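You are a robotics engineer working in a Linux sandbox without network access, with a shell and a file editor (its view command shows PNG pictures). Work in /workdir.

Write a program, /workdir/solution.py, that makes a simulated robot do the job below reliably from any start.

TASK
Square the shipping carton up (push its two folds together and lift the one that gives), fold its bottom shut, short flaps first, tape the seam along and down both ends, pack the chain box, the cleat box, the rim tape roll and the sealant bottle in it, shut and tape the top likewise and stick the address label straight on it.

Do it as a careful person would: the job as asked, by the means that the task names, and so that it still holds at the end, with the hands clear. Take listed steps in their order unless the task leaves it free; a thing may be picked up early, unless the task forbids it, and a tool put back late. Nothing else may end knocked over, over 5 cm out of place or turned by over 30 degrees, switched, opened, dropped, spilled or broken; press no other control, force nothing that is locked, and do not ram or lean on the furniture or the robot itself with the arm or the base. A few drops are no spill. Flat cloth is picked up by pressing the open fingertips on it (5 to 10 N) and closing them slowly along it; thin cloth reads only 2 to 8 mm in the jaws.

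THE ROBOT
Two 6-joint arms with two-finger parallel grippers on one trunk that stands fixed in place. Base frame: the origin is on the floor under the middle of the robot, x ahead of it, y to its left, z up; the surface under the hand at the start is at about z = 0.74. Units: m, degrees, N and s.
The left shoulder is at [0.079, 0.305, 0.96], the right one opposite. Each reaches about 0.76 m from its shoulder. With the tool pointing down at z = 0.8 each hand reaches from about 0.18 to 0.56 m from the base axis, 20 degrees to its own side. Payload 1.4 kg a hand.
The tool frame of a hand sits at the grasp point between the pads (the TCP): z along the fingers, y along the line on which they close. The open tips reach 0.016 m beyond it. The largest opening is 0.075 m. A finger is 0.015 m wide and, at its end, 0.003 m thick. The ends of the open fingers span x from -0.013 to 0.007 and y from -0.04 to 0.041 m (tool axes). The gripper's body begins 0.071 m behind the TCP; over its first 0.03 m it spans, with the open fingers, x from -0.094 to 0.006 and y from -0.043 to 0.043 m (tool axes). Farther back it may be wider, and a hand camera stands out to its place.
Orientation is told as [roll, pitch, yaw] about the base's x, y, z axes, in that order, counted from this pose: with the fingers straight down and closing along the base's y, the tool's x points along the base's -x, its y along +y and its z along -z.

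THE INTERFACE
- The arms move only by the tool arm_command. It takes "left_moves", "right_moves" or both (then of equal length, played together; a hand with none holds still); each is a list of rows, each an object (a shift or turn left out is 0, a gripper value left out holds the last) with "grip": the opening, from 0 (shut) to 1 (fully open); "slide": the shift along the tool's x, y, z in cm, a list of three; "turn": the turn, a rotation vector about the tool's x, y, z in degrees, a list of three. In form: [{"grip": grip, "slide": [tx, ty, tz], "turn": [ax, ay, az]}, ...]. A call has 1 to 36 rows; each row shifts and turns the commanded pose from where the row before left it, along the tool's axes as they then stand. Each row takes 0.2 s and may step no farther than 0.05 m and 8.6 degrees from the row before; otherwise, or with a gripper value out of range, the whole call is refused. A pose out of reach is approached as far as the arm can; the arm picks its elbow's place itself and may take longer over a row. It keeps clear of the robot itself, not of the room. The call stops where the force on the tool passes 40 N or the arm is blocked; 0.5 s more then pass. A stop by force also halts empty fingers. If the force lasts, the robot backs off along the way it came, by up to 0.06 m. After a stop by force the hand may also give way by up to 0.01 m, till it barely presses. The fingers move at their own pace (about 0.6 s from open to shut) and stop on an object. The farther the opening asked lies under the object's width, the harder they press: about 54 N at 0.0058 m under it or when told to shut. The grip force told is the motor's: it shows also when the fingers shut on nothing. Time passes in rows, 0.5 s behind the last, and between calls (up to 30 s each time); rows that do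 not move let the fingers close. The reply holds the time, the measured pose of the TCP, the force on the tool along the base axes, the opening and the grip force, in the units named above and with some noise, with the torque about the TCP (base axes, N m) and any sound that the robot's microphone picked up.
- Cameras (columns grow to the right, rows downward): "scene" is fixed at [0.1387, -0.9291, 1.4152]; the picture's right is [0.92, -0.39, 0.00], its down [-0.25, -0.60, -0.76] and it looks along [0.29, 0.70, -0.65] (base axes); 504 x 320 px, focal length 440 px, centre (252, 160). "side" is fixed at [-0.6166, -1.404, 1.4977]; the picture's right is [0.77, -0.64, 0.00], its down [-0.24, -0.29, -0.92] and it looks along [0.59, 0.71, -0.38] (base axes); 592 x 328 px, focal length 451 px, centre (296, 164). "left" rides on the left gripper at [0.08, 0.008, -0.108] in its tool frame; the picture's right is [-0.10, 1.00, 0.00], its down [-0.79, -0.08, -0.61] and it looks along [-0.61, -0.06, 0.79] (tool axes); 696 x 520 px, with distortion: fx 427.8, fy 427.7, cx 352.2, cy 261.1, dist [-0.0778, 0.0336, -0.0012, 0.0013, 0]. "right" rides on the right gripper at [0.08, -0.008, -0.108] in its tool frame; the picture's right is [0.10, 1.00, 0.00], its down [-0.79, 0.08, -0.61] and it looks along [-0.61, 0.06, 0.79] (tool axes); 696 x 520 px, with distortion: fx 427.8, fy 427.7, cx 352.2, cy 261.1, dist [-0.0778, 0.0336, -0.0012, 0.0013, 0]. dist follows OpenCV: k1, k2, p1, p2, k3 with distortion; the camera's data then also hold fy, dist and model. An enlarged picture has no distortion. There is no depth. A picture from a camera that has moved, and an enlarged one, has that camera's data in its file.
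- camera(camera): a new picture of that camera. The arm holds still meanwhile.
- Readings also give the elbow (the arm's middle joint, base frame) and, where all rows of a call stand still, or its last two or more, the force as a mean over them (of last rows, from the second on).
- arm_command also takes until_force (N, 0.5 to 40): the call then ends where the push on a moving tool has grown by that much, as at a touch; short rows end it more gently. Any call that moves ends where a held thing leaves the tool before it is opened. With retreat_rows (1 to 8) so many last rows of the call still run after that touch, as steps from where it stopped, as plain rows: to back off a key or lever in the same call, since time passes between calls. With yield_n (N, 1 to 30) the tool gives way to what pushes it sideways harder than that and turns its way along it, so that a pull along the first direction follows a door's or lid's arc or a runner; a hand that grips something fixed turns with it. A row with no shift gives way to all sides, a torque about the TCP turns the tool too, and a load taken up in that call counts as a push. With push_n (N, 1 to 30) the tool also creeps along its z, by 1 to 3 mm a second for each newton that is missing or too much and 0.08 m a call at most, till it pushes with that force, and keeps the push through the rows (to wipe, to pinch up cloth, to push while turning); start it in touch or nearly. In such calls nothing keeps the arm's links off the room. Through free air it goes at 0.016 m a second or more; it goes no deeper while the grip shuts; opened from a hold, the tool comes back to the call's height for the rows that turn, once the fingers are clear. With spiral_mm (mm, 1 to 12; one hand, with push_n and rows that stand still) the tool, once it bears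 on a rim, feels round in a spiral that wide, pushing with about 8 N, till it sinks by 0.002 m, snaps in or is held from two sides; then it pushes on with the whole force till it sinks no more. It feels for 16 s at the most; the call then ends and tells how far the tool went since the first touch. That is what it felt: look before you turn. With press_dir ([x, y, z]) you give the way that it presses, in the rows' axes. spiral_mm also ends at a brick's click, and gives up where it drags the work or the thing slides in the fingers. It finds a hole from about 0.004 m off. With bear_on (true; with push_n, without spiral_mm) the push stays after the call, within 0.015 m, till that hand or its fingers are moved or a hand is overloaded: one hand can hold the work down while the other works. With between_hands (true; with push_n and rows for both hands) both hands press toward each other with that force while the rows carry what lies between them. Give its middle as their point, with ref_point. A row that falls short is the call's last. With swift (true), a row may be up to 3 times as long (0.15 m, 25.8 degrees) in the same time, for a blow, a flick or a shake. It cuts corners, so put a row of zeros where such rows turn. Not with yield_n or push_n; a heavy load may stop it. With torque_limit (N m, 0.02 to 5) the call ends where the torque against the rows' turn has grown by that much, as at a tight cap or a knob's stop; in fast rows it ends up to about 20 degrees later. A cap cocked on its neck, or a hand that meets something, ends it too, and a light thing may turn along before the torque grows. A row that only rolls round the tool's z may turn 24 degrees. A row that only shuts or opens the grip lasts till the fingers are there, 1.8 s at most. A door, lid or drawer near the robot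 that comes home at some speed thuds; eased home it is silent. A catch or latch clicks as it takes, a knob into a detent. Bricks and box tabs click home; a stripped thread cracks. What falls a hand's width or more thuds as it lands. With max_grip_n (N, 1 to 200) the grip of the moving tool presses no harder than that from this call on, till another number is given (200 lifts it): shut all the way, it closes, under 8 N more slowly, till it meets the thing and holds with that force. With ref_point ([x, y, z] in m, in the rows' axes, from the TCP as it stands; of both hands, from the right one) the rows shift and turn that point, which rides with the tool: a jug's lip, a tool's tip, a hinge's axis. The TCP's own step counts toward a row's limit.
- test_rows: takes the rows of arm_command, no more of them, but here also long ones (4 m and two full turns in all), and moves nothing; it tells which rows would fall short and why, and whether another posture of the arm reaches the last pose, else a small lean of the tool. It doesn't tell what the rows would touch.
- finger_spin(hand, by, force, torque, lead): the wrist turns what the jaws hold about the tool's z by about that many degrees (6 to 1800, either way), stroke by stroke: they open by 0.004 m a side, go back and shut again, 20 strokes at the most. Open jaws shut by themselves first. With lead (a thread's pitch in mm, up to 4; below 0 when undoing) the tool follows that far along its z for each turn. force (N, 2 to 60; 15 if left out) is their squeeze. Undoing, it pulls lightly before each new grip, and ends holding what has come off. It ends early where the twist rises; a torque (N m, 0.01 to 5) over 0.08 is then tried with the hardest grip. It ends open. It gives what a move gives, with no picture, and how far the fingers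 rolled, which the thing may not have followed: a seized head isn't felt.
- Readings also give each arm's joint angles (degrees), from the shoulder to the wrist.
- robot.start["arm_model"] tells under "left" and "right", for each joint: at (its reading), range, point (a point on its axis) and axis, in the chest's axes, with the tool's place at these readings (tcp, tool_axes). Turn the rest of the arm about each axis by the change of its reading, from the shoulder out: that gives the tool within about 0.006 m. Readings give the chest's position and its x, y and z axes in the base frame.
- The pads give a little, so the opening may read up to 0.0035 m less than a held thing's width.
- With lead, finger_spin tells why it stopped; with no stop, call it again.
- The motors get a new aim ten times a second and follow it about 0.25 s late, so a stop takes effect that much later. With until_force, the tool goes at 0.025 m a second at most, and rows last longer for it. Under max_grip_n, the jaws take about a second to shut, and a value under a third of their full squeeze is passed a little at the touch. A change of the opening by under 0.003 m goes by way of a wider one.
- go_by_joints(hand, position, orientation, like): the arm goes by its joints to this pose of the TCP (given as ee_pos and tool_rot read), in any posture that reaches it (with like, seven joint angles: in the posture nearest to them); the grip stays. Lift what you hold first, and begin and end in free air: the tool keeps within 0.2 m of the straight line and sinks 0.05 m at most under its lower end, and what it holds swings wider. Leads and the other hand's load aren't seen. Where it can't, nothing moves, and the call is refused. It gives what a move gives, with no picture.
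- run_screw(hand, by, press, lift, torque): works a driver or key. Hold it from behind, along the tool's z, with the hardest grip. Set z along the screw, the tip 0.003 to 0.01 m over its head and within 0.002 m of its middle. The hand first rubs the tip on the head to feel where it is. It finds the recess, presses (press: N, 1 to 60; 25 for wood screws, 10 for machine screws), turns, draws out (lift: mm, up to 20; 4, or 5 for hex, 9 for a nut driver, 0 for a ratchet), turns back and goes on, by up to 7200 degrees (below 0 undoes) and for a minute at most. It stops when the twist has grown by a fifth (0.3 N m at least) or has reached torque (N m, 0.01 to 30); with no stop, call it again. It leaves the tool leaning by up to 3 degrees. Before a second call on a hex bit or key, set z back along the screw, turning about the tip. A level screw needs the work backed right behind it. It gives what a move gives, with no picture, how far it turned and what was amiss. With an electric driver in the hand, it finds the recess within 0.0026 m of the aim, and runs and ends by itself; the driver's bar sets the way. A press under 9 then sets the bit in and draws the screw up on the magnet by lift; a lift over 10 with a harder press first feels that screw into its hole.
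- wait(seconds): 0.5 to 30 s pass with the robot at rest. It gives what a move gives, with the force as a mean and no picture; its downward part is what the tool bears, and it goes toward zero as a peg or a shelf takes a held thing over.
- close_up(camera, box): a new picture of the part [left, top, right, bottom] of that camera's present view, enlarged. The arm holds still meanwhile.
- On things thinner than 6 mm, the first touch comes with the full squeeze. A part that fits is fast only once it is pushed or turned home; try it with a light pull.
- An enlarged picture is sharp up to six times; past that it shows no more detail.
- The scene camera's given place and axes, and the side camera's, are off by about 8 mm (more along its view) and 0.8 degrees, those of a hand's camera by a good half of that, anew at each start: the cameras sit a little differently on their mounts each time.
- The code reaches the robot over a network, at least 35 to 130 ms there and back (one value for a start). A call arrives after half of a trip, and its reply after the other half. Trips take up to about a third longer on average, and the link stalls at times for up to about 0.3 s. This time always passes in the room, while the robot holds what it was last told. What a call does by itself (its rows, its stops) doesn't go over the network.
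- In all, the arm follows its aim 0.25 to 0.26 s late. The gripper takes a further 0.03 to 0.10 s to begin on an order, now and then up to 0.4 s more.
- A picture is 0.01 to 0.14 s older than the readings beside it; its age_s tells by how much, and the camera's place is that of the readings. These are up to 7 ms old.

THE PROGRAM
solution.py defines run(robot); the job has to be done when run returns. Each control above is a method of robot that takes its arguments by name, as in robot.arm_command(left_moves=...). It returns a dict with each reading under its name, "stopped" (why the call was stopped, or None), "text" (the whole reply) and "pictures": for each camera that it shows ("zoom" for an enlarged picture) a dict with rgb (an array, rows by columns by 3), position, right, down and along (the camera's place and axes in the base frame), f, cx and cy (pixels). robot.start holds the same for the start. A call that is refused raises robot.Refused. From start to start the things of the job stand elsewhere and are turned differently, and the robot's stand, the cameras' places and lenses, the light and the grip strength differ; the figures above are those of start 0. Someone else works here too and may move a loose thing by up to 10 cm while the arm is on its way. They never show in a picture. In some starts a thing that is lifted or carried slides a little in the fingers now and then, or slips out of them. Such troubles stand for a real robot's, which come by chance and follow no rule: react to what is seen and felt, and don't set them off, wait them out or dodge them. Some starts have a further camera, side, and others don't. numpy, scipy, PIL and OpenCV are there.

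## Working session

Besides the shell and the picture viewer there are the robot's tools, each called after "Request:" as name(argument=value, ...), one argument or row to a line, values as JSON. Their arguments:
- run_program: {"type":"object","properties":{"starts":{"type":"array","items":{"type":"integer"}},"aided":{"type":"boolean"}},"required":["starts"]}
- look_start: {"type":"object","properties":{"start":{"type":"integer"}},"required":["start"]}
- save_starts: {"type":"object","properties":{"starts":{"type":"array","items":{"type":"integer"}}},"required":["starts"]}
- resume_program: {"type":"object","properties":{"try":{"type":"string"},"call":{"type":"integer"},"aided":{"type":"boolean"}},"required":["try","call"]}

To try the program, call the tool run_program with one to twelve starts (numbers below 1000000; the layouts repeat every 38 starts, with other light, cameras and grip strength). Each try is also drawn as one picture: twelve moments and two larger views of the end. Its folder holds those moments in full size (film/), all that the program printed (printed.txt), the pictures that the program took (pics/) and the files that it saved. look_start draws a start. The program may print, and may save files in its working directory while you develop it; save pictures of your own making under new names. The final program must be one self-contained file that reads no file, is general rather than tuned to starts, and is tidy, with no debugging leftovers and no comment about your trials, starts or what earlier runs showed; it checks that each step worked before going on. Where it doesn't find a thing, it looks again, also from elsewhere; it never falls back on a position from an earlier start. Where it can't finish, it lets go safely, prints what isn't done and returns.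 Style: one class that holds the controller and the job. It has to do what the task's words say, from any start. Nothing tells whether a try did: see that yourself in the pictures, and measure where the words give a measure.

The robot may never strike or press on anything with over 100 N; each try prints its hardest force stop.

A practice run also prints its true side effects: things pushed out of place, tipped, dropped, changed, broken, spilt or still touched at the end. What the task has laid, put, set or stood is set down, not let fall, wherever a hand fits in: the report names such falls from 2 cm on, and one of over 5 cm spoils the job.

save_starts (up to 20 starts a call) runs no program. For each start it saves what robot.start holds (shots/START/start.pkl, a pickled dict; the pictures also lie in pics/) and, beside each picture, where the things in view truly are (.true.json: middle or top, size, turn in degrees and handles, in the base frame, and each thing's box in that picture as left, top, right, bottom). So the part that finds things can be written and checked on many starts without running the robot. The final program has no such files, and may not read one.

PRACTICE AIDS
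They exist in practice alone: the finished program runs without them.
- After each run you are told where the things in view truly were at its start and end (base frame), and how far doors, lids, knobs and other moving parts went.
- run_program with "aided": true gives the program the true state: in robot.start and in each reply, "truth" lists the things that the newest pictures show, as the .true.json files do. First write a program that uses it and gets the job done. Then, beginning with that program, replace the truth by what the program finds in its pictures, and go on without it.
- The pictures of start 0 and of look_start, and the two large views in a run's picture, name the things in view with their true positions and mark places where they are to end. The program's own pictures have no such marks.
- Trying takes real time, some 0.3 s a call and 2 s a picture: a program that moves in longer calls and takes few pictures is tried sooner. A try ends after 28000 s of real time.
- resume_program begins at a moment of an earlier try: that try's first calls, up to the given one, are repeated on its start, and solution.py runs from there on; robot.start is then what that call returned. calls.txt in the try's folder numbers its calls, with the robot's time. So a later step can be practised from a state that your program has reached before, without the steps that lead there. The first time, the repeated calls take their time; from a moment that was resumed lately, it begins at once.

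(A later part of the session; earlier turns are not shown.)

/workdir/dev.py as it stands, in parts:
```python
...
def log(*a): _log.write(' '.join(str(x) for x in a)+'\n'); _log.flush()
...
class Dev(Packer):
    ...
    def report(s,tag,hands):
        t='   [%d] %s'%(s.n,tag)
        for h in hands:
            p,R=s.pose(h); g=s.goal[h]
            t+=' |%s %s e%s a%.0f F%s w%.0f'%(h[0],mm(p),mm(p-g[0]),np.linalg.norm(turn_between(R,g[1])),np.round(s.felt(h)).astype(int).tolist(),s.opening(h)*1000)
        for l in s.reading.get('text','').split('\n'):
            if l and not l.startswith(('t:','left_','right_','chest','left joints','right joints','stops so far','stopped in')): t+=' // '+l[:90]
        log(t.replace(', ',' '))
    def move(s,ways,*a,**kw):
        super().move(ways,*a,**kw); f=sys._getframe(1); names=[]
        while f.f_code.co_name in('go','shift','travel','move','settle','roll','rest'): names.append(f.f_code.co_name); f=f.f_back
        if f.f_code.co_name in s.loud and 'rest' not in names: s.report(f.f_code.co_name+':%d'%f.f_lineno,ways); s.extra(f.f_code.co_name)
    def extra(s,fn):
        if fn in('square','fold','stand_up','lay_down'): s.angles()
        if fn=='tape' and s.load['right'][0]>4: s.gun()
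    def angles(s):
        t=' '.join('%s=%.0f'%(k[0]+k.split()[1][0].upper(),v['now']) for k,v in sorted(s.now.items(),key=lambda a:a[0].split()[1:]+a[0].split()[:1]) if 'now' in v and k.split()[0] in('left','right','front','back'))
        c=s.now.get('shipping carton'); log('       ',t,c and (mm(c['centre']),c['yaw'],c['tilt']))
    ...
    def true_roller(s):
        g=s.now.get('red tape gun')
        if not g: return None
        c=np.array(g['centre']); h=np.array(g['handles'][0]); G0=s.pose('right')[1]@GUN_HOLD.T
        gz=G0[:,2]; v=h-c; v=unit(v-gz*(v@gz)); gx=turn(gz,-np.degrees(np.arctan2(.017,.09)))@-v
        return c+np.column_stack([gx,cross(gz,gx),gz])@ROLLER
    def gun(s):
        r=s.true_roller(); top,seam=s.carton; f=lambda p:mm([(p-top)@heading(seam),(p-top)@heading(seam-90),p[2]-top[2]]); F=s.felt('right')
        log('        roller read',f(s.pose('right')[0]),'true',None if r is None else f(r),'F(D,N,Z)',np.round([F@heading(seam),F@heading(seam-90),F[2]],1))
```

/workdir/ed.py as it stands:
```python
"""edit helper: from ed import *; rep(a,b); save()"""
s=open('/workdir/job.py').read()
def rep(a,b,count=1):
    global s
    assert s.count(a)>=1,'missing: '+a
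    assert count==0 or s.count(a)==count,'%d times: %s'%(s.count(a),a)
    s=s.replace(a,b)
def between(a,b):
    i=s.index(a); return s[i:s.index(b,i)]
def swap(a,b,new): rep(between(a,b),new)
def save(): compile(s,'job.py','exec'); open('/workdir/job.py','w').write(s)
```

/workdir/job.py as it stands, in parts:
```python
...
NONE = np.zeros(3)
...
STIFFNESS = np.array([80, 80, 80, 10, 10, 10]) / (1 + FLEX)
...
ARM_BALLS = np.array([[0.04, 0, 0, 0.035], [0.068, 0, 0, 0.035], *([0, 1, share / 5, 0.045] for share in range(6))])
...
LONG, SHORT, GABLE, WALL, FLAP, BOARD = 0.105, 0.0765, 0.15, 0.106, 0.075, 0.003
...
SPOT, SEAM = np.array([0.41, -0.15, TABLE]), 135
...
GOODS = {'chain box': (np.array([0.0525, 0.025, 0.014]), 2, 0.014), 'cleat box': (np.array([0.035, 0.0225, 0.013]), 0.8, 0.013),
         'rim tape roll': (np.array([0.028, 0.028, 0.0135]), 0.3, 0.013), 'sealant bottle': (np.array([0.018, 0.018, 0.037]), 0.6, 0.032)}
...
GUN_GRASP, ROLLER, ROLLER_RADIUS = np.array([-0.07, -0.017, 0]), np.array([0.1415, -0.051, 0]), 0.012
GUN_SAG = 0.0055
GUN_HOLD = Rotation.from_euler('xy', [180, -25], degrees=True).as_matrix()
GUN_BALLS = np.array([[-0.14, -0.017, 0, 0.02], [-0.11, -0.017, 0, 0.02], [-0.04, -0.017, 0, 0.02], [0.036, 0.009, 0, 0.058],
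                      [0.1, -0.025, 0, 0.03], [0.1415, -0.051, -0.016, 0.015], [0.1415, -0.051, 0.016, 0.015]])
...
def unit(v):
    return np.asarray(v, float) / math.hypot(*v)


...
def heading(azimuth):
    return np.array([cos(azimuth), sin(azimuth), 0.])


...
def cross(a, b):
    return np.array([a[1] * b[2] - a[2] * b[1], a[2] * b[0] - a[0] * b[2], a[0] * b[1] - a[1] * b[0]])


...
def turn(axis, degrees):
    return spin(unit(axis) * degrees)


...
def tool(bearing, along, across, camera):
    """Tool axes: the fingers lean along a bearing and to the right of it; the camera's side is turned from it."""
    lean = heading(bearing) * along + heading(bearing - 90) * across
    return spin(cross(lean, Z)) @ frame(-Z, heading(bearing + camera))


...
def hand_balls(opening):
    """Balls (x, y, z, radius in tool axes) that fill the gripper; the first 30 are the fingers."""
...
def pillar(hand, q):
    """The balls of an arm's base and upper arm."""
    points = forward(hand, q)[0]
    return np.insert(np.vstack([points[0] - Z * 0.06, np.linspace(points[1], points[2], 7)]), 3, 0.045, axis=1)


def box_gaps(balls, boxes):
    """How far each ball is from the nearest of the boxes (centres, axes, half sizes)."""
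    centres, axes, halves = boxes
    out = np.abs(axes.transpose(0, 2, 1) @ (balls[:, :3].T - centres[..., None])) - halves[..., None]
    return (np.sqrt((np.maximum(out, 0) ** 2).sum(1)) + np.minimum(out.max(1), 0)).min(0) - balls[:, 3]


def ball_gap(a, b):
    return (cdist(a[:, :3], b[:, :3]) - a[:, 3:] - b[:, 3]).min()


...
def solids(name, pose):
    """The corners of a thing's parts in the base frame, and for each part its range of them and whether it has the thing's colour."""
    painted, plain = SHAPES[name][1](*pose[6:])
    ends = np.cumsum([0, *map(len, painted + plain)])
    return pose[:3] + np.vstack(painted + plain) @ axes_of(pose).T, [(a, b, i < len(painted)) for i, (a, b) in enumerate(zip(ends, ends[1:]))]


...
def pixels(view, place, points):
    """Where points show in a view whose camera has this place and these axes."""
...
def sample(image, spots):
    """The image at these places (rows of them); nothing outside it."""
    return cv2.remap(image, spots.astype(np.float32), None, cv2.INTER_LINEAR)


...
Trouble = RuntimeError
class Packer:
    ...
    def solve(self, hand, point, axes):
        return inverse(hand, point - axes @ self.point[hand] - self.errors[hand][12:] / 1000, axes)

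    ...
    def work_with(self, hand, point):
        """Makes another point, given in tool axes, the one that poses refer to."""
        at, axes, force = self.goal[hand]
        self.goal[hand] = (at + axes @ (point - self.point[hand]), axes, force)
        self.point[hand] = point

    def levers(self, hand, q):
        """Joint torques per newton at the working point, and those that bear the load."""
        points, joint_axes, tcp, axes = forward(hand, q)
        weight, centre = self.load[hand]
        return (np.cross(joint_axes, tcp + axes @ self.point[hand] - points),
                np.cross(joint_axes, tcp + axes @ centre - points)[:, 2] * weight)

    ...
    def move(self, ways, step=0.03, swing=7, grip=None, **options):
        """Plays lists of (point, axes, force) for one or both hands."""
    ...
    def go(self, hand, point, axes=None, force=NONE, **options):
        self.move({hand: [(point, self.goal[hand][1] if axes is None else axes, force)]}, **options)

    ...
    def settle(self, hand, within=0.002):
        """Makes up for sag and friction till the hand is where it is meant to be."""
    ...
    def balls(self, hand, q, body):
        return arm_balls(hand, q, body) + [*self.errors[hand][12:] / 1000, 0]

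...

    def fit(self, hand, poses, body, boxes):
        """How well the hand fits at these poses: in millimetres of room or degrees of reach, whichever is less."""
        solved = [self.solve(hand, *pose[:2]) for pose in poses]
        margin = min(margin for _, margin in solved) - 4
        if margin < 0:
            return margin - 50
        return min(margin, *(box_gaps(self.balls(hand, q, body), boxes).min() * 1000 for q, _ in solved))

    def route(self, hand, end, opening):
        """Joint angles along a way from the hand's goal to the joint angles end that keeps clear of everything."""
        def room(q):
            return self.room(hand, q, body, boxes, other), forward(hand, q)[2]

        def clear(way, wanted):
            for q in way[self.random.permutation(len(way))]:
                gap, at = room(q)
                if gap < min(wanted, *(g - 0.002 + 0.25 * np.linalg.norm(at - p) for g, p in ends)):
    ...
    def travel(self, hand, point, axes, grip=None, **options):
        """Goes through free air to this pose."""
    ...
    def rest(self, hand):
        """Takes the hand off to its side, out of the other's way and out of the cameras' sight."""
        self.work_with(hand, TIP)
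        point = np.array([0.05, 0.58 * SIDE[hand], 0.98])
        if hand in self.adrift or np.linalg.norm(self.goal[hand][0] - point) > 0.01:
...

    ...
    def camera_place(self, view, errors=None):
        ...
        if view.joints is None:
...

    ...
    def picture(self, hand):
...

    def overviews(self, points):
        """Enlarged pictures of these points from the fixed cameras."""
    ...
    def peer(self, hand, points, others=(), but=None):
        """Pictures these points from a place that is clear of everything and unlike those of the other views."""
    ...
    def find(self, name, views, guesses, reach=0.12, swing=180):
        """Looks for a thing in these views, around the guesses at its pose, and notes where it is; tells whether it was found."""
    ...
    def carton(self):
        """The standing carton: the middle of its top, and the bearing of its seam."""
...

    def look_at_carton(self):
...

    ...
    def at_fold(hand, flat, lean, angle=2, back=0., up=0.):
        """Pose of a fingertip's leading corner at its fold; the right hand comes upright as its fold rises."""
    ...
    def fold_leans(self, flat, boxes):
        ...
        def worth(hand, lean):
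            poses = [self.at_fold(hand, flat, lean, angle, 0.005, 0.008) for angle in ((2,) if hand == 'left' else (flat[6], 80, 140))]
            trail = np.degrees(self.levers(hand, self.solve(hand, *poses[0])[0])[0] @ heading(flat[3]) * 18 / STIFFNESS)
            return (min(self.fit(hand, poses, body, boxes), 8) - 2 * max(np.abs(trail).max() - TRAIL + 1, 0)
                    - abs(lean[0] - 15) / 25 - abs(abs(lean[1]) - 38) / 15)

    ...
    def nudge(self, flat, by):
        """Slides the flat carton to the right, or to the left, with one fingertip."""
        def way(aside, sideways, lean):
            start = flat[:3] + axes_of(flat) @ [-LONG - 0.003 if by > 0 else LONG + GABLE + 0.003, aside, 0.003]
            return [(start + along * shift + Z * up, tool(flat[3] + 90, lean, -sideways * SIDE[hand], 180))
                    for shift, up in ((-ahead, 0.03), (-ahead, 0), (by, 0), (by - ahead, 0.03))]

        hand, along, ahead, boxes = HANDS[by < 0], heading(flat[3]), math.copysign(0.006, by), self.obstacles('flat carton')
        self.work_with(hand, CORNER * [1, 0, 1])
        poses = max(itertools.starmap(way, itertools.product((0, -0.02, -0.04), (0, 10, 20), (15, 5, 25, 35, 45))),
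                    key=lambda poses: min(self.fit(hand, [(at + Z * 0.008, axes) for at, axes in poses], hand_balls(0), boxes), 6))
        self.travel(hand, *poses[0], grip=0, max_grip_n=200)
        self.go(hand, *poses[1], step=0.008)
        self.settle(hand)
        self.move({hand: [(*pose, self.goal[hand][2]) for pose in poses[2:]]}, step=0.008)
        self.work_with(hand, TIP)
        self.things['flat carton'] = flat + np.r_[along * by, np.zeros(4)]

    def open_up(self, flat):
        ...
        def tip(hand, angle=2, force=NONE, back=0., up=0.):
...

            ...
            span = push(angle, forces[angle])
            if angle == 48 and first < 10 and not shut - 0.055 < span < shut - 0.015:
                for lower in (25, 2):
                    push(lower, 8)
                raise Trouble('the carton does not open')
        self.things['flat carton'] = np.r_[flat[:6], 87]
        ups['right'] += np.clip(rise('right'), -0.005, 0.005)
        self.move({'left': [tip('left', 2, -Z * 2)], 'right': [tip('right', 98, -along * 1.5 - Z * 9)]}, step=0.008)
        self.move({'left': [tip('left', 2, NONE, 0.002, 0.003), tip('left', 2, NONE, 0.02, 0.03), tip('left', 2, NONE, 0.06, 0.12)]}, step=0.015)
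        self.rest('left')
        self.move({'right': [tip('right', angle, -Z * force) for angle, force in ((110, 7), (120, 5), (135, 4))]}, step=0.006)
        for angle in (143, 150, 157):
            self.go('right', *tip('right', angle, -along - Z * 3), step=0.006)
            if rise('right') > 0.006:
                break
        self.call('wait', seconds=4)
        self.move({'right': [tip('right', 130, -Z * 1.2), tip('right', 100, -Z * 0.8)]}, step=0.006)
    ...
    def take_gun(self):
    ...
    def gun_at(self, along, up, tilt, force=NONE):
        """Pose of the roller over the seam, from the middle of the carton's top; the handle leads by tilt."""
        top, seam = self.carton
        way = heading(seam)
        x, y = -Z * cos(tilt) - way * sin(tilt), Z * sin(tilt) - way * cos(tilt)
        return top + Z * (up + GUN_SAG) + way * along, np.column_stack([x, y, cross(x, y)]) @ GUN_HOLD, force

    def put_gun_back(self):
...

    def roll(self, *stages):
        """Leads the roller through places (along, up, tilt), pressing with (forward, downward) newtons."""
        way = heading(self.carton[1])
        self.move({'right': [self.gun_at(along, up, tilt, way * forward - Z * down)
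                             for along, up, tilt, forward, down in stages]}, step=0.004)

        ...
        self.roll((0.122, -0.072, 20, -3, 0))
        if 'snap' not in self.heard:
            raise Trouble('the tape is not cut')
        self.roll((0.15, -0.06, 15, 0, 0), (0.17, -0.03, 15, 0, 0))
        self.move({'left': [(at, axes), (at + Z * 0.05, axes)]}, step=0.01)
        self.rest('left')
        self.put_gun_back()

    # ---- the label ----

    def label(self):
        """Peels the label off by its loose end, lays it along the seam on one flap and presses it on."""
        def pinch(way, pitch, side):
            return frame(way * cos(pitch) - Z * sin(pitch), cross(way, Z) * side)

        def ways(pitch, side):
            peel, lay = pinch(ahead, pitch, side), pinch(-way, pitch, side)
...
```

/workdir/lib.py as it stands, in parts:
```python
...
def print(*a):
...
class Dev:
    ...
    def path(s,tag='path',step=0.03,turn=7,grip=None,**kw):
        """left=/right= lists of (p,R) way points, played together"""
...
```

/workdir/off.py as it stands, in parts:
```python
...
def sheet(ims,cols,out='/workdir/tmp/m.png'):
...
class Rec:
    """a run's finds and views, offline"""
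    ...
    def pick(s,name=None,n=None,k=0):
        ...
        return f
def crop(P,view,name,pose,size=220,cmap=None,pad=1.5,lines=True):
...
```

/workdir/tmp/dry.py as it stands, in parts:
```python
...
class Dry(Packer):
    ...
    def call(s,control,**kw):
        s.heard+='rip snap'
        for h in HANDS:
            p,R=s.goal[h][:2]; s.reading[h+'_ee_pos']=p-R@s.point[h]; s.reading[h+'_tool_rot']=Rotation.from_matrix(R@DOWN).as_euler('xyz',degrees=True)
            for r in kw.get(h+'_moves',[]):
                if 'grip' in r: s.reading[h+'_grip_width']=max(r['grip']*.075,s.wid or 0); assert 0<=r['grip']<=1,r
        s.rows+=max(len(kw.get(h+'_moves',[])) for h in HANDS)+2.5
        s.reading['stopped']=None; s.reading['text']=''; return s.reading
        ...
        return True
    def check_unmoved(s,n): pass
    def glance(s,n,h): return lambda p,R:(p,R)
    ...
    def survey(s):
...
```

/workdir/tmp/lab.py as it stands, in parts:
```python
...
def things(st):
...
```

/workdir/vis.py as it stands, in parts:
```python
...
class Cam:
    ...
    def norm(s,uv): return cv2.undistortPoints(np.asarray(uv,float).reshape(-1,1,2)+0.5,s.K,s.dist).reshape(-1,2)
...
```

```bash
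cd /workdir; for a in "37 15" "0 6" "0 15" "12 6"; do set -- $a; echo "## $a"; sed -n "/== $2 /,/== $(($2+1)) /p" runs/066_start$1/log.txt | grep -A1 -E 'tape:13(59|62|70|73|75)|found carton|hold_down:1341|tape:1372|at \|' | grep -v 'bB=\|^--' | cut -c1-140 | head -16; done; grep -h recalib runs/066_start{0,12}/log.txt | cut -c1-40
```

```text
## 37 15
   [614] found carton 4v 0.96/566 u0.2 [417 -158 741] 135 [-3 1 88 89 53 54] err [0 -1 -1] -0.2
   [620] found tape gun 3v 0.99/223 u0.4 [489 -569 769] 17  err [0 1 0] 0.2
   [631] hold_down:1341 |l [365 -110 851] e[-5 3 3] a1 F[2 -2 -17] w53
   [633] tape:1358 |r [519 -262 804] e[1 0 0] a0 F[0 0 0] w22
   [634] tape:1359 |r [499 -242 805] e[-1 1 1] a1 F[-3 3 0] w22 // heard: rip
        roller read [-117, 1, -41] true [-129, 4, -42] F(D,N,Z) [ 3.8 -0.1 -0.1]
   [637] tape:1362 |r [435 -187 861] e[-2 -7 -7] a1 F[-1 0 -3] w22
        roller read [-33, -6, 15] true [-40, -2, 15] F(D,N,Z) [ 0.5 -0.8 -3.1]
   [640] tape:1370 |r [345 -91 860] e[-1 -2 -8] a1 F[-3 0 -2] w22 // heard: rip rip rip rip
        roller read [99, -3, 14] true [88, 4, 16] F(D,N,Z) [ 2.  -1.9 -2.2]
   [642] tape:1372 |l [468 -132 850] e[-2 2 0] a1 F[0 -1 -13] w0
        roller read [99, -3, 14] true [90, 4, 15] F(D,N,Z) [ 2.  -1.9 -2.2]
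   [643] tape:1373 |r [332 -75 785] e[2 -3 3] a1 F[2 -2 0] w22 // heard: rip rip
        roller read [119, -1, -61] true [114, 8, -62] F(D,N,Z) [-2.7 -0.4 -0.3]
   [644] tape:1375 |r [347 -47 807] e[17 26 25] a6 F[2 -2 -3] w22 // heard: snap
        roller read [128, 30, -39] true [125, 37, -40] F(D,N,Z) [-3.3 -0.3 -3.4]
## 0 6
   [297] found carton 4v 0.94/510 u0.3 [412 -149 740] 134 [1 0 88 89 54 54] err [4 -2 -1] -0.0
   [303] found tape gun 3v 0.98/217 u0.4 [453 -678 767] 8  err [1 -1 -2] -0.1
   [312] hold_down:1341 |l [364 -101 925] e[-3 1 3] a1 F[1 -2 -16] w52
   [313] tape:1358 |r [515 -251 882] e[3 3 3] a1 F[0 0 -1] w22
   [314] tape:1359 |r [495 -233 881] e[1 2 2] a1 F[-3 3 0] w22 // heard: rip
        roller read [-118, 2, -40] true [-125, 6, -39] F(D,N,Z) [ 3.7 -0.1 -0.3]
   [317] tape:1362 |r [429 -177 934] e[-4 -6 -9] a2 F[-1 0 -3] w22 // heard: rip
        roller read [-32, -7, 13] true [-35, -2, 14] F(D,N,Z) [ 0.4 -0.7 -3.1]
   [320] tape:1370 |r [339 -76 935] e[-3 2 -8] a1 F[-1 0 -3] w22 // heard: rip snap rip
        roller read [104, -1, 14] true [101, 5, 14] F(D,N,Z) [ 0.9 -0.9 -2.9]
   [322] tape:1372 |l [468 -126 925] e[1 -1 0] a0 F[0 0 -12] w0
        roller read [104, -1, 14] true [101, 5, 14] F(D,N,Z) [ 0.9 -1.  -2.9]
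   [323] tape:1373 |r [351 -136 930] e[24 -74 73] a16 F[0 -1 -9] w22
        roller read [52, -34, 9] true [47, -31, 14] F(D,N,Z) [-0.8 -1.  -9. ]
   [324] tape:1375 |r [402 -105 933] e[75 -43 75] a16 F[-2 2 -9] w22 // heard: snap rip
        roller read [39, 24, 12] true [31, 28, 16] F(D,N,Z) [ 2.9 -0.  -8.7]
## 0 15
   [575] found carton 4v 0.97/586 u0.3 [402 -160 740] 135 [-3 0 89 89 54 53] err [1 0 -2] 0.3
   [581] found tape gun 3v 0.95/224 u0.3 [456 -677 767] 8  err [2 0 -2] -0.0
   [591] hold_down:1341 |l [352 -115 851] e[-4 0 4] a1 F[2 -2 -17] w52
   [593] tape:1358 |r [508 -262 805] e[3 0 1] a1 F[0 0 0] w22
   [594] tape:1359 |r [488 -242 807] e[2 1 2] a1 F[-3 2 0] w22 // heard: rip
        roller read [-119, 2, -39] true [-125, 3, -39] F(D,N,Z) [ 3.8 -0.4 -0.4]
   [597] tape:1362 |r [416 -187 860] e[-7 -6 -8] a1 F[0 0 -4] w22
        roller read [-29, -9, 14] true [-33, -6, 15] F(D,N,Z) [ 0.3 -0.3 -3.7]
   [600] tape:1370 |r [326 -91 860] e[-4 -1 -8] a1 F[1 0 -4] w22 // heard: rip snap rip
        roller read [102, -4, 14] true [97, -1, 15] F(D,N,Z) [-0.3  1.  -3.6]
   !! TROUBLE ['tape:1372', 'move:486', 'command:492']
   [603] at |l [457 -141 857] e[0 0 0] a0 F[0 0 0] w0 |r [327 -95 861] e[0 0 0] a0 F[0 0 -4] w22
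        fB=90 rB=90 bT=90 fT=90 lT=92 rT=92 lW=87 rW=87 ([460, -104, 795], -45.0, 90)
   [627] found carton 4v 0.95/608 u0.3 [400 -162 741] 135 [-3 -1 89 89 87 89] err [-1 -2 -1] 0.0
   [632] found tape gun 3v 0.96/221 u0.4 [452 -677 767] 8  err [1 -1 -2] 0.4
   [642] hold_down:1341 |l [344 -102 851] e[-10 13 4] a3 F[5 -5 -21] w53
## 12 6
   [277] found carton 4v 0.91/505 u0.3 [401 -147 739] 134 [3 0 89 89 53 54] err [4 3 -2] -0.6
   [283] found tape gun 3v 0.97/199 u0.4 [449 -628 770] 12  err [0 0 1] 0.0
   [293] hold_down:1341 |l [353 -95 924] e[-2 6 2] a1 F[1 -2 -16] w52
   [294] tape:1358 |r [506 -249 881] e[3 3 1] a0 F[0 0 0] w22
   [295] tape:1359 |r [486 -229 882] e[2 3 2] a0 F[-3 3 -1] w22 // heard: rip
        roller read [-118, 3, -39] true [-124, 1, -38] F(D,N,Z) [ 3.8  0.2 -0.6]
   [298] tape:1362 |r [416 -174 934] e[-7 -5 -9] a2 F[0 0 -4] w22 // heard: rip
        roller read [-29, -8, 13] true [-32, -10, 14] F(D,N,Z) [ 0.4 -0.2 -3.6]
   [299] at |l [315 -59 964] e[1 -1 1] a0 F[0 0 0] w53 |r [416 -174 934] e[-7 -5 -9] a2 F[0 0 -4] w22
   [320] found carton 4v 0.90/498 u0.3 [401 -149 740] 134 [2 1 89 89 90 88] err [3 0 -1] -0.6
   [325] found tape gun 3v 0.95/262 u0.4 [448 -630 770] 12  err [1 0 1] -0.2
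   [335] hold_down:1341 |l [345 -91 925] e[-9 12 2] a3 F[4 -4 -18] w53
   [337] tape:1358 |r [503 -248 884] e[2 5 5] a1 F[1 0 -1] w22
   [338] tape:1359 |r [484 -231 880] e[1 3 0] a1 F[-3 3 0] w22
        roller read [-117, 3, -41] true [-124, 1, -40] F(D,N,Z) [ 4.  -0.5  0.2]
   [341] tape:1362 |r [416 -177 934] e[-5 -6 -9] a2 F[-1 0 -4] w22
   recalib [-8, 1, 0] [0.6, 1.1, -0.2, -
   recalib [-10, -2, 0] [-0.7, 0.8, -1.1
```

```bash
cd /workdir; cat > tmp/tp.py <<'E'
"""tp.py run:call ... : crops of the carton in the views of the first find after that call"""
from off import *
ims=[]
for a in sys.argv[1:]:
    run,n=a.split(':'); R=Rec(run); f=[f for f in R.finds if f['name'] in('carton','loose label') and f['n']>=int(n) and len(f['views'])>=3][0]; f=R.pick(f['name'],f['n'])
    pose=f['things']['carton'].copy(); pose[9:]=90
    row=[crop(R.P,v,'carton',pose,330,pad=1.05,lines=False) for v in f['v'][:4]]; row=[r if r is not None else np.zeros((330,330,3),np.uint8) for r in row]
    ims+=row+[row[0]*0]*(4-len(row))
sheet(ims,4)
E
grep -h '== 7\|== 16' runs/066_start{0,37}/log.txt; ./py tmp/tp.py 066_start37:267 066_start0:337 066_start0:620 066_start37:660
```

```text
== 7 lay the carton down [call 335, t 765, real 741, cpu 56]
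== 7 lay the carton down [call 266, t 630, real 675, cpu 51]
== 16 stick the label on [call 655, t 1536, real 1646, cpu 88]
```

View /workdir/tmp/m.png

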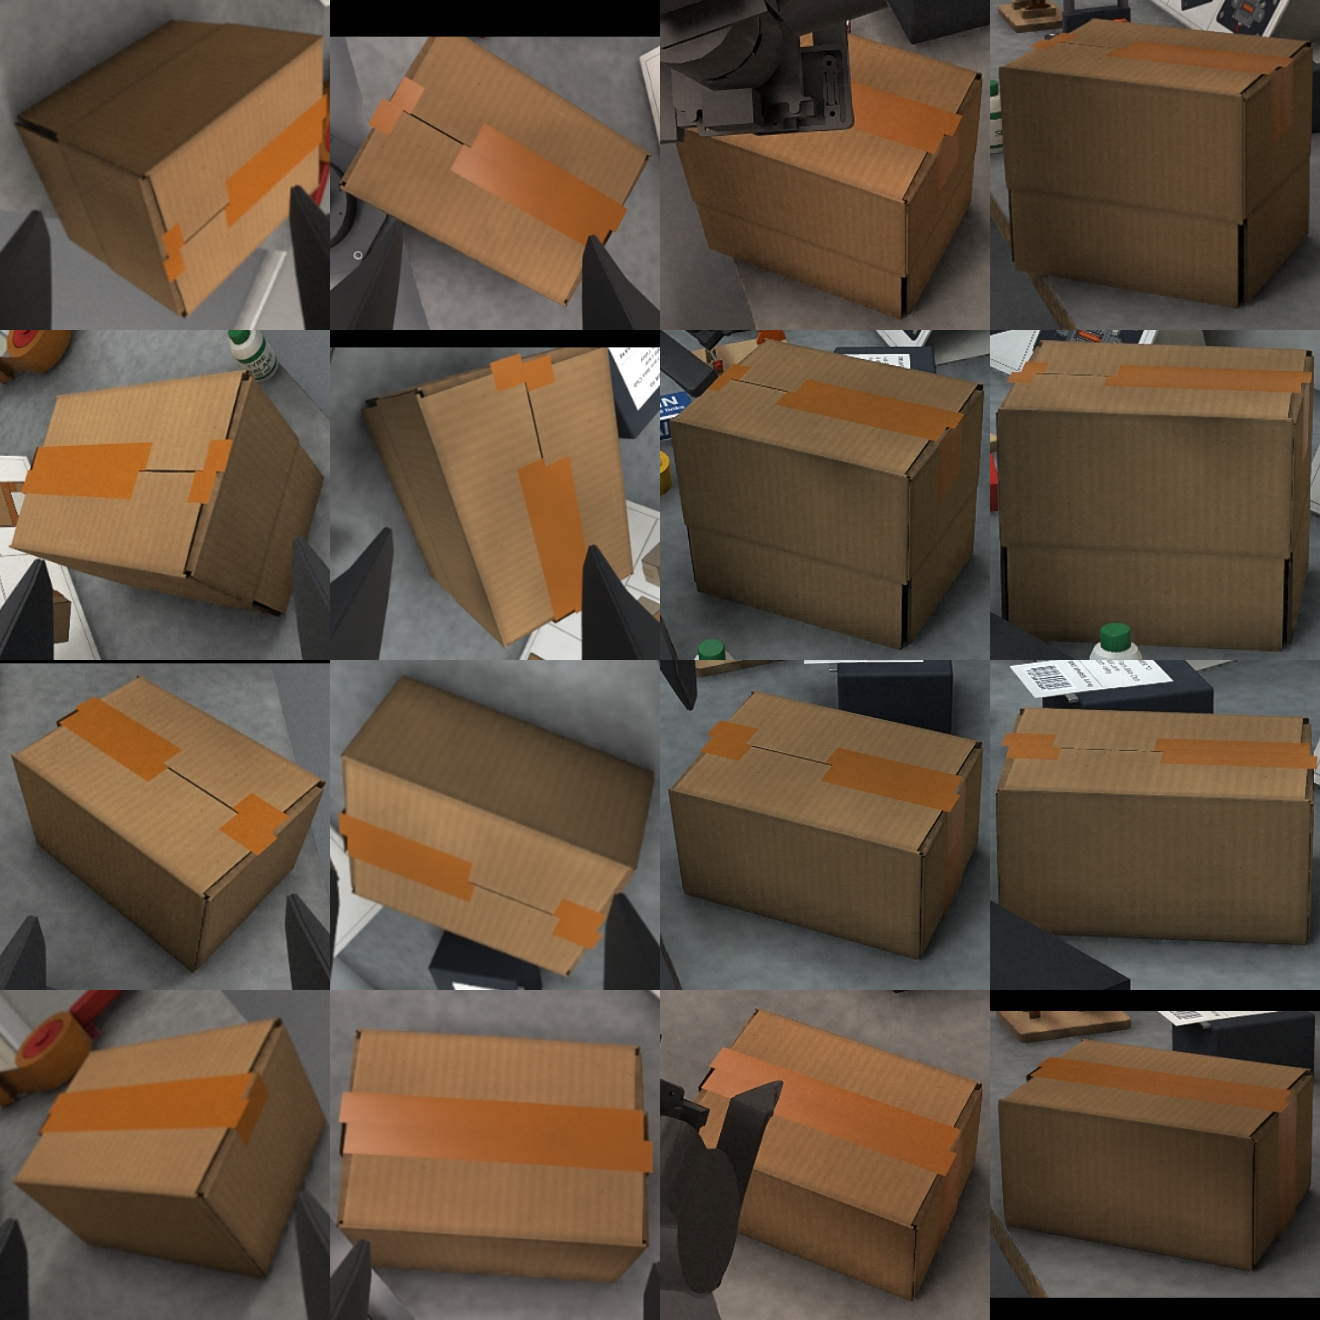

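```bash
cd /workdir; cat > tmp/t4.py <<'E'
from dry import *
D=Dry(37); D.survey(); 
for k in (*GOODS,'flat carton','tape gun'): del D.things[k]
D.load['right']=4.5,(X*.02-GUN_GRASP)@GUN_HOLD; D.cargo['right']=np.c_[(GUN_BALLS[:,:3]-GUN_GRASP)@GUN_HOLD,GUN_BALLS[:,3]]; D.work_with('right',(ROLLER-GUN_GRASP)@GUN_HOLD)
body=hand_balls(0)
for foot in (FLAP,0):
  D.things['carton']=np.r_[SPOT+[-.005,-.003,0],SEAM,0,0,foot,0,0,90,90,90,90]; top,seam=D.carton; way,N=heading(seam),heading(seam-90)
  def arm(*st):
    q=D.solve('right',*D.gun_at(*st)[:2])[0]; return np.vstack([D.balls('right',q,D.body('right',.021)),pillar('right',q)])
  whole=np.vstack([arm(a,.0135,t) for a,t in((-.04,15),(0,22),(.04,32),(.07,42))]); end=np.vstack([arm(.1,.0135,50),arm(.125,-.01,50),arm(.1185,-.055,50),arm(.1185,-.055,25)])
  o=[]
  for al,ac,la,lc,cam in itertools.product((-.05,-.02,.01),(.058,-.058),range(-50,11,10),range(-50,31,10),range(-120,121,20)):
    at=top+way*al+N*ac+Z*.002; R=tool(seam,la,lc,cam); q,m=D.solve('left',at,R)
    if m<5: continue
    m=min(m,D.solve('left',at+Z*.04,R)[1]); b=D.balls('left',q,body); tr=np.abs(np.degrees(D.levers('left',q)[0]@(-Z*12)/STIFFNESS)).max()
    low=b[b[:,2]-b[:,3]<top[2]+.01]
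    o.append((m,ball_gap(b,end)*1000,ball_gap(b,whole)*1000,tr,(b[:,2]-b[:,3]).min()*1000-top[2]*1000,al,ac,la,lc,cam))
  o=np.array(o); o=o[o[:,4]>-4]
  for nm,k in(('end',o[:,1]),('whole',np.minimum(o[:,1],o[:,2]))):
    w=np.minimum(np.minimum(o[:,0],k),5*(14.5-o[:,3])); print(foot,nm); print(np.round(o[np.argsort(-w)[:4]],2))
E
./py tmp/t4.py
```

```text
0.075 end
[[ 39.06  27.21  27.95   7.33  -3.62   0.01   0.06 -40.   -40.     0.  ]
 [ 32.62  37.08  28.56   9.09  -2.55   0.01   0.06 -40.   -50.    20.  ]
 [ 24.57  32.37  14.97   8.23  -3.31  -0.02   0.06 -40.   -30.     0.  ]
 [ 33.41  24.2   25.64   9.45  -3.47  -0.05   0.06 -50.   -40.    20.  ]]
0.075 whole
[[ 39.06  27.21  27.95   7.33  -3.62   0.01   0.06 -40.   -40.     0.  ]
 [ 32.62  37.08  28.56   9.09  -2.55   0.01   0.06 -40.   -50.    20.  ]
 [ 33.41  24.2   25.64   9.45  -3.47  -0.05   0.06 -50.   -40.    20.  ]
 [ 24.18  43.72  29.31   7.24  -3.62  -0.02   0.06 -40.   -40.     0.  ]]
0 end
[[ 37.41  43.72  29.31   7.24  -3.62  -0.02   0.06 -40.   -40.     0.  ]
 [ 39.15  32.37  14.97   8.23  -3.31  -0.02   0.06 -40.   -30.     0.  ]
 [ 31.29  28.62  11.97   7.46  -3.4    0.01   0.06 -30.   -40.   -20.  ]
 [ 28.12  36.36  27.7    8.23  -2.7    0.01   0.06 -30.   -40.     0.  ]]
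0 whole
[[ 37.41  43.72  29.31   7.24  -3.62  -0.02   0.06 -40.   -40.     0.  ]
 [ 33.16  40.89  27.86   8.95  -2.55  -0.02   0.06 -40.   -50.    20.  ]
 [ 28.12  36.36  27.7    8.23  -2.7    0.01   0.06 -30.   -40.     0.  ]
 [ 27.53  27.28  28.21   8.99  -1.51   0.01   0.06 -30.   -40.    20.  ]]
```

```bash
cd /workdir; cat > e1.py <<'E'
from ed import *
rep("GUN_SAG = 0.0055\n","")
rep("top + Z * (up + GUN_SAG) + way * along","top + Z * up + way * along")
swap("    def roll(self, *stages):","    # ---- the label ----",'''    def brace(self):
        """Holds the shut carton down with a fingertip of the left hand, beside the seam."""
        top, seam = self.carton
        at, axes = top + Z * 0.006 + heading(seam - 90) * 0.056, tool(seam, -37, -37, 0)
        self.travel('left', at + Z * 0.025, axes, grip=0)
        self.move({'left': [(at, axes), (at, axes, -Z * 14)]}, step=0.006)

    def lift_off(self, hand):
        at, axes = self.pose(hand)
        self.move({hand: [(at, axes), (at + Z * 0.035, axes)]}, step=0.01)

    def tape(self):
        """Tapes the seam from half way up the near end to half way down the far end, while the left hand holds the carton."""
        def roll(along, up, tilt, forward=0, down=0):
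            """Leads the roller on, and learns from where it gets to where the carton's face is and how the arm strays."""
            at, axes, force = self.gun_at(along, up, tilt, way * forward - Z * down)
            self.go('right', at + offset, axes, force, step=0.004)
            miss = self.pose('right')[0] - at - offset
            if np.linalg.norm(miss) > 0.025:
                raise Trouble('the tape gun is caught')
            if bool(forward) != bool(down):
                offset[:] += unit(force) * np.clip(miss @ unit(force), -0.008, 0.008) - aside * 0.6 * ((miss + offset) @ aside)
            if 'snap' in self.heard and tilt > 0 and up > -0.05:
                raise Trouble('the tape has torn')

        gaping = min(self.look_at_carton()[11:]) < 80
        way, aside, offset = heading(self.carton[1]), heading(self.carton[1] - 90), np.zeros(3)
        end, over = LONG + BOARD / 2 + ROLLER_RADIUS, BOARD / 2 + ROLLER_RADIUS
        self.take_gun()
        (self.hold_down if gaping else self.brace)()
        self.travel('right', *self.gun_at(-end - 0.025, -0.05, 15)[:2])
        self.heard = ''
        for stage in ((-end - 0.003, -0.05, 15), (-end, -0.05, 15, 5), (-end, -0.045, 15, 5), (-end, -0.003, 15, 5), (-end, over, 15, 2, 0.1),
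                      (-0.1, over, 15, 1, 6), (-0.09, over, 15, 0, 7), (-0.065, over, 15, 0, 7), (-0.03, over, 15, 0, 7)):
            roll(*stage)
        if 'rip' not in self.heard:
            raise Trouble('the tape has not stuck')
        if gaping:
            self.lift_off('left')
            self.brace()
        for stage in ((0, over, 22, 0, 7), (0.035, over, 30, 0, 7), (0.07, over, 41, 0, 7), (0.1, over, 50, 0, 7), (0.112, over - 0.002, 50, 0.5, 3),
                      (end + 0.008, 0.004, 50)):
            roll(*stage)
        self.settle('right')
        for stage in ((end + 0.006, -0.006, 50), (end, -0.006, 50, -5), (end, -0.015, 50, -5), (end, -0.035, 50, -5), (end, -0.055, 50, -5)):
            roll(*stage)
        for tilt in (35, 27, 20):
            if 'snap' not in self.heard:
                roll(end, -0.055, tilt, -4)
        self.go('right', *self.gun_at(end + 0.04, -0.04, 25), step=0.008)
        self.lift_off('left')
        self.rest('left')
        self.put_gun_back()
        self.check_tape()

    def check_tape(self):
        """Makes sure that the tape, which is redder than the board beside it, shows along the seam and on both ends."""
        self.things['carton'][11:] = 90
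        top, seam = self.carton
        strip = np.array([[along, 0, 0.002] for along in np.linspace(-0.085, 0.085, 12)]
                         + [[side * (LONG + 0.002), 0, -down] for side in (-1, 1) for down in (0.015, 0.028)])
        normals = np.array([Z] * 12 + [-X, -X, X, X]) @ turn(Z, seam).T
        points, views = top + strip @ turn(Z, seam).T, []
        for hand, leg in (('right', slice(12, 14)), ('left', slice(14, 16))):
            views += self.peer(hand, np.vstack([points[:12:5], *[points[leg] + normals[leg] * 0.004] * 5]), views)
        views += self.overviews(solids('carton', self.things['carton'])[0])
        self.find('carton', views, [self.things['carton']], 0.03, 6)
        top, seam = self.carton
        points, redder, seen = top + strip @ turn(Z, seam).T, 0, 0
        for view in views:
            place = self.camera_place(view)
            spots = pixels(view, place, points[:, None] + np.outer((0, -0.052, 0.052), heading(seam - 90)))
            rays = place[0] - points
            facing = ((rays * normals).sum(1) > 0.25 * np.linalg.norm(rays, axis=1)) & (sample(view.free, spots) > 250).all(1)
            red = sample(cv2.blur(view.tint[0].astype(np.float32), (3, 3)), spots)
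            redder, seen = redder + facing * (red[:, 0] - red[:, 1:].mean(1)), seen + facing
        if (redder < 0.06 * seen).any():
            raise Trouble('the tape does not cover the seam and both ends')

''')
save()
E
python3 e1.py; python3 - <<'E'
s=open('/workdir/dev.py').read()
s=s.replace("while f.f_code.co_name in('go','shift','travel','move','settle','roll','rest')","while f.f_code.co_name in('go','shift','travel','move','settle','roll','rest','push','<listcomp>')")
s=s.replace("if fn in('square','fold','stand_up','lay_down'): s.angles()","if fn in('fold','stand_up','lay_down'): s.angles()")
s=s.replace("        return c+np.column_stack([gx,cross(gz,gx),gz])@ROLLER","        return c+np.column_stack([gx,cross(gz,gx),gz])@ROLLER+s.offset")
s=s.replace("        if f.f_code.co_name in s.loud and 'rest' not in names: s.report(","        if f.f_code.co_name=='tape' and 'tape' in s.loud: return s.gun()\n        if f.f_code.co_name in s.loud and 'rest' not in names: s.report(")
s=s.replace("""        log('        roller read',f(s.pose('right')[0]),'true',None if r is None else f(r),'F(D,N,Z)',np.round([F@heading(seam),F@heading(seam-90),F[2]],1))""","""        log(('   [%d] roller goal %s read %s true %s F %s %s'%(s.n,f(s.goal['right'][0]),f(s.pose('right')[0]),None if r is None else f(r),np.round([F@heading(seam),F@heading(seam-90),F[2]]).astype(int).tolist(),''.join(l[6:] for l in s.reading['text'].split('\\n') if 'heard' in l))).replace(', ',' '))
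    def check_tape(s):
        def tracer(f,ev,arg):
            if f.f_code.co_name!='check_tape' or 'job.py' not in f.f_code.co_filename: return None
            if ev=='return' and 'seen' in f.f_locals: L=f.f_locals; log('   tape',np.round(100*L['redder']/np.maximum(L['seen'],1)).astype(int),L['seen'])
            return tracer
        sys.settrace(tracer)
        try: super().check_tape()
        finally: sys.settrace(None)
    def hold_down(s):
        s.picture('right'); super().hold_down()""")
s=s.replace("        log(t.replace(', ',' '))","        w=s.now.get('right wall'); log(t.replace(', ',' '),'W%.0f'%w['now'] if w and 'open_up' in tag else '')")
open('/workdir/dev.py','w').write(s)
E
cat > solution.py <<'E'
import sys; sys.path.insert(0,'/workdir')
from dev import *
def run(robot):
    Dev(robot,tries=2,last=6,loud=('open_up','nudge','tape','hold_down','brace')).run()
E
sed -i 's/    def check_unmoved(s,n): pass/    def check_unmoved(s,n): pass\n    def check_tape(s): pass/' tmp/dry.py; sed -i "s/s.heard+='rip snap'/s.heard+='rip'/" tmp/dry.py; ./py tmp/dry.py 6 37
```

```text
37 15s cpu 429s sim lcl(0.47,0.06) rri(0.43,0.16) | stcu:l-address -4; stcu:r-gun -6; stcu:l-cleat -0; stcu:rtrail -16; sioih:rJ4 0; ftsbf:rJ4 1
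```

```bash
cd /workdir; cat > e1.py <<'E'
from ed import *
swap("    def fit(self, hand, poses","    def route(",'''    def fit(self, hand, poses, body, boxes):
        """How well the hand fits at these poses, its very tips on the table if need be: millimetres of room or degrees of reach."""
        solved = [self.solve(hand, *pose[:2]) for pose in poses]
        margin = min(margin for _, margin in solved) - 4
        if margin < 0:
            return margin - 50
        lift = np.outer(np.r_[body[:, 3] < 0.003, np.zeros(len(ARM_BALLS))], [0, 0, 0.01, 0])
        return min(margin, *(box_gaps(self.balls(hand, q, body) + lift, boxes).min() * 1000 for q, _ in solved))

''')
rep("self.at_fold(hand, flat, lean, angle, 0.005, 0.008)","self.at_fold(hand, flat, lean, angle, 0.008)")
rep("""min(self.fit(hand, [(at + Z * 0.008, axes) for at, axes in poses], hand_balls(0), boxes), 6))""","""min(self.fit(hand, poses, hand_balls(0), boxes), 5))""")
rep("tip('left', 2, NONE, 0.02, 0.03), tip('left', 2, NONE, 0.06, 0.12)]","tip('left', 2, NONE, 0.012, 0.03), tip('left', 2, NONE, 0.04, 0.11)]")
save()
E
python3 e1.py;  ./py tmp/dry.py 2 37 9 12 29 23 36 15 28 4
```

```text
37 9s cpu 188s sim lcl(0.47,0.06) rri(0.43,0.16) | stcu:r-gun -0; stcu:rtrail -16
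9 13s cpu 227s sim lch(0.37,0.18) lri(0.29,0.24) lse(0.29,0.04) nudge+0.09 | stcu:l-address -10
12 13s cpu 261s sim lcl(0.24,0.00) rse(0.24,-0.34) lri(0.57,-0.02) nudge-0.09 nudge-0.03 | stcu:rtrail -14
29 8s cpu 184s sim lse(0.44,0.12) lcl(0.38,0.20) nudge-0.06 | stcu:ltrail -14
23 8s cpu 174s sim lse(0.24,-0.02) lri(0.43,0.12) | stcu:r-gun -5; stcu:rtrail -16
36 10s cpu 183s sim lcl(0.49,0.18) lri(0.31,0.26) nudge-0.09 | stcu:r-gun -19; stcu:l-cleat 2; stcu:rtrail -16; stcu:ltrail -14
15 5s cpu 154s sim lse(0.38,0.18) nudge-0.03 | stcu:rtrail -17
28 16s cpu 275s sim rcl(0.29,-0.30) rse(0.35,-0.38) lch(0.39,0.16) rri(0.29,0.24) nudge-0.03 | stcu:r-gun -3; stcu:rtrail -15
4 12s cpu 240s sim lch(0.47,0.10) lse(0.24,-0.02) rcl(0.26,-0.28) nudge+0.03 | stcu:r-gun -1; stcu:rtrail -15
```

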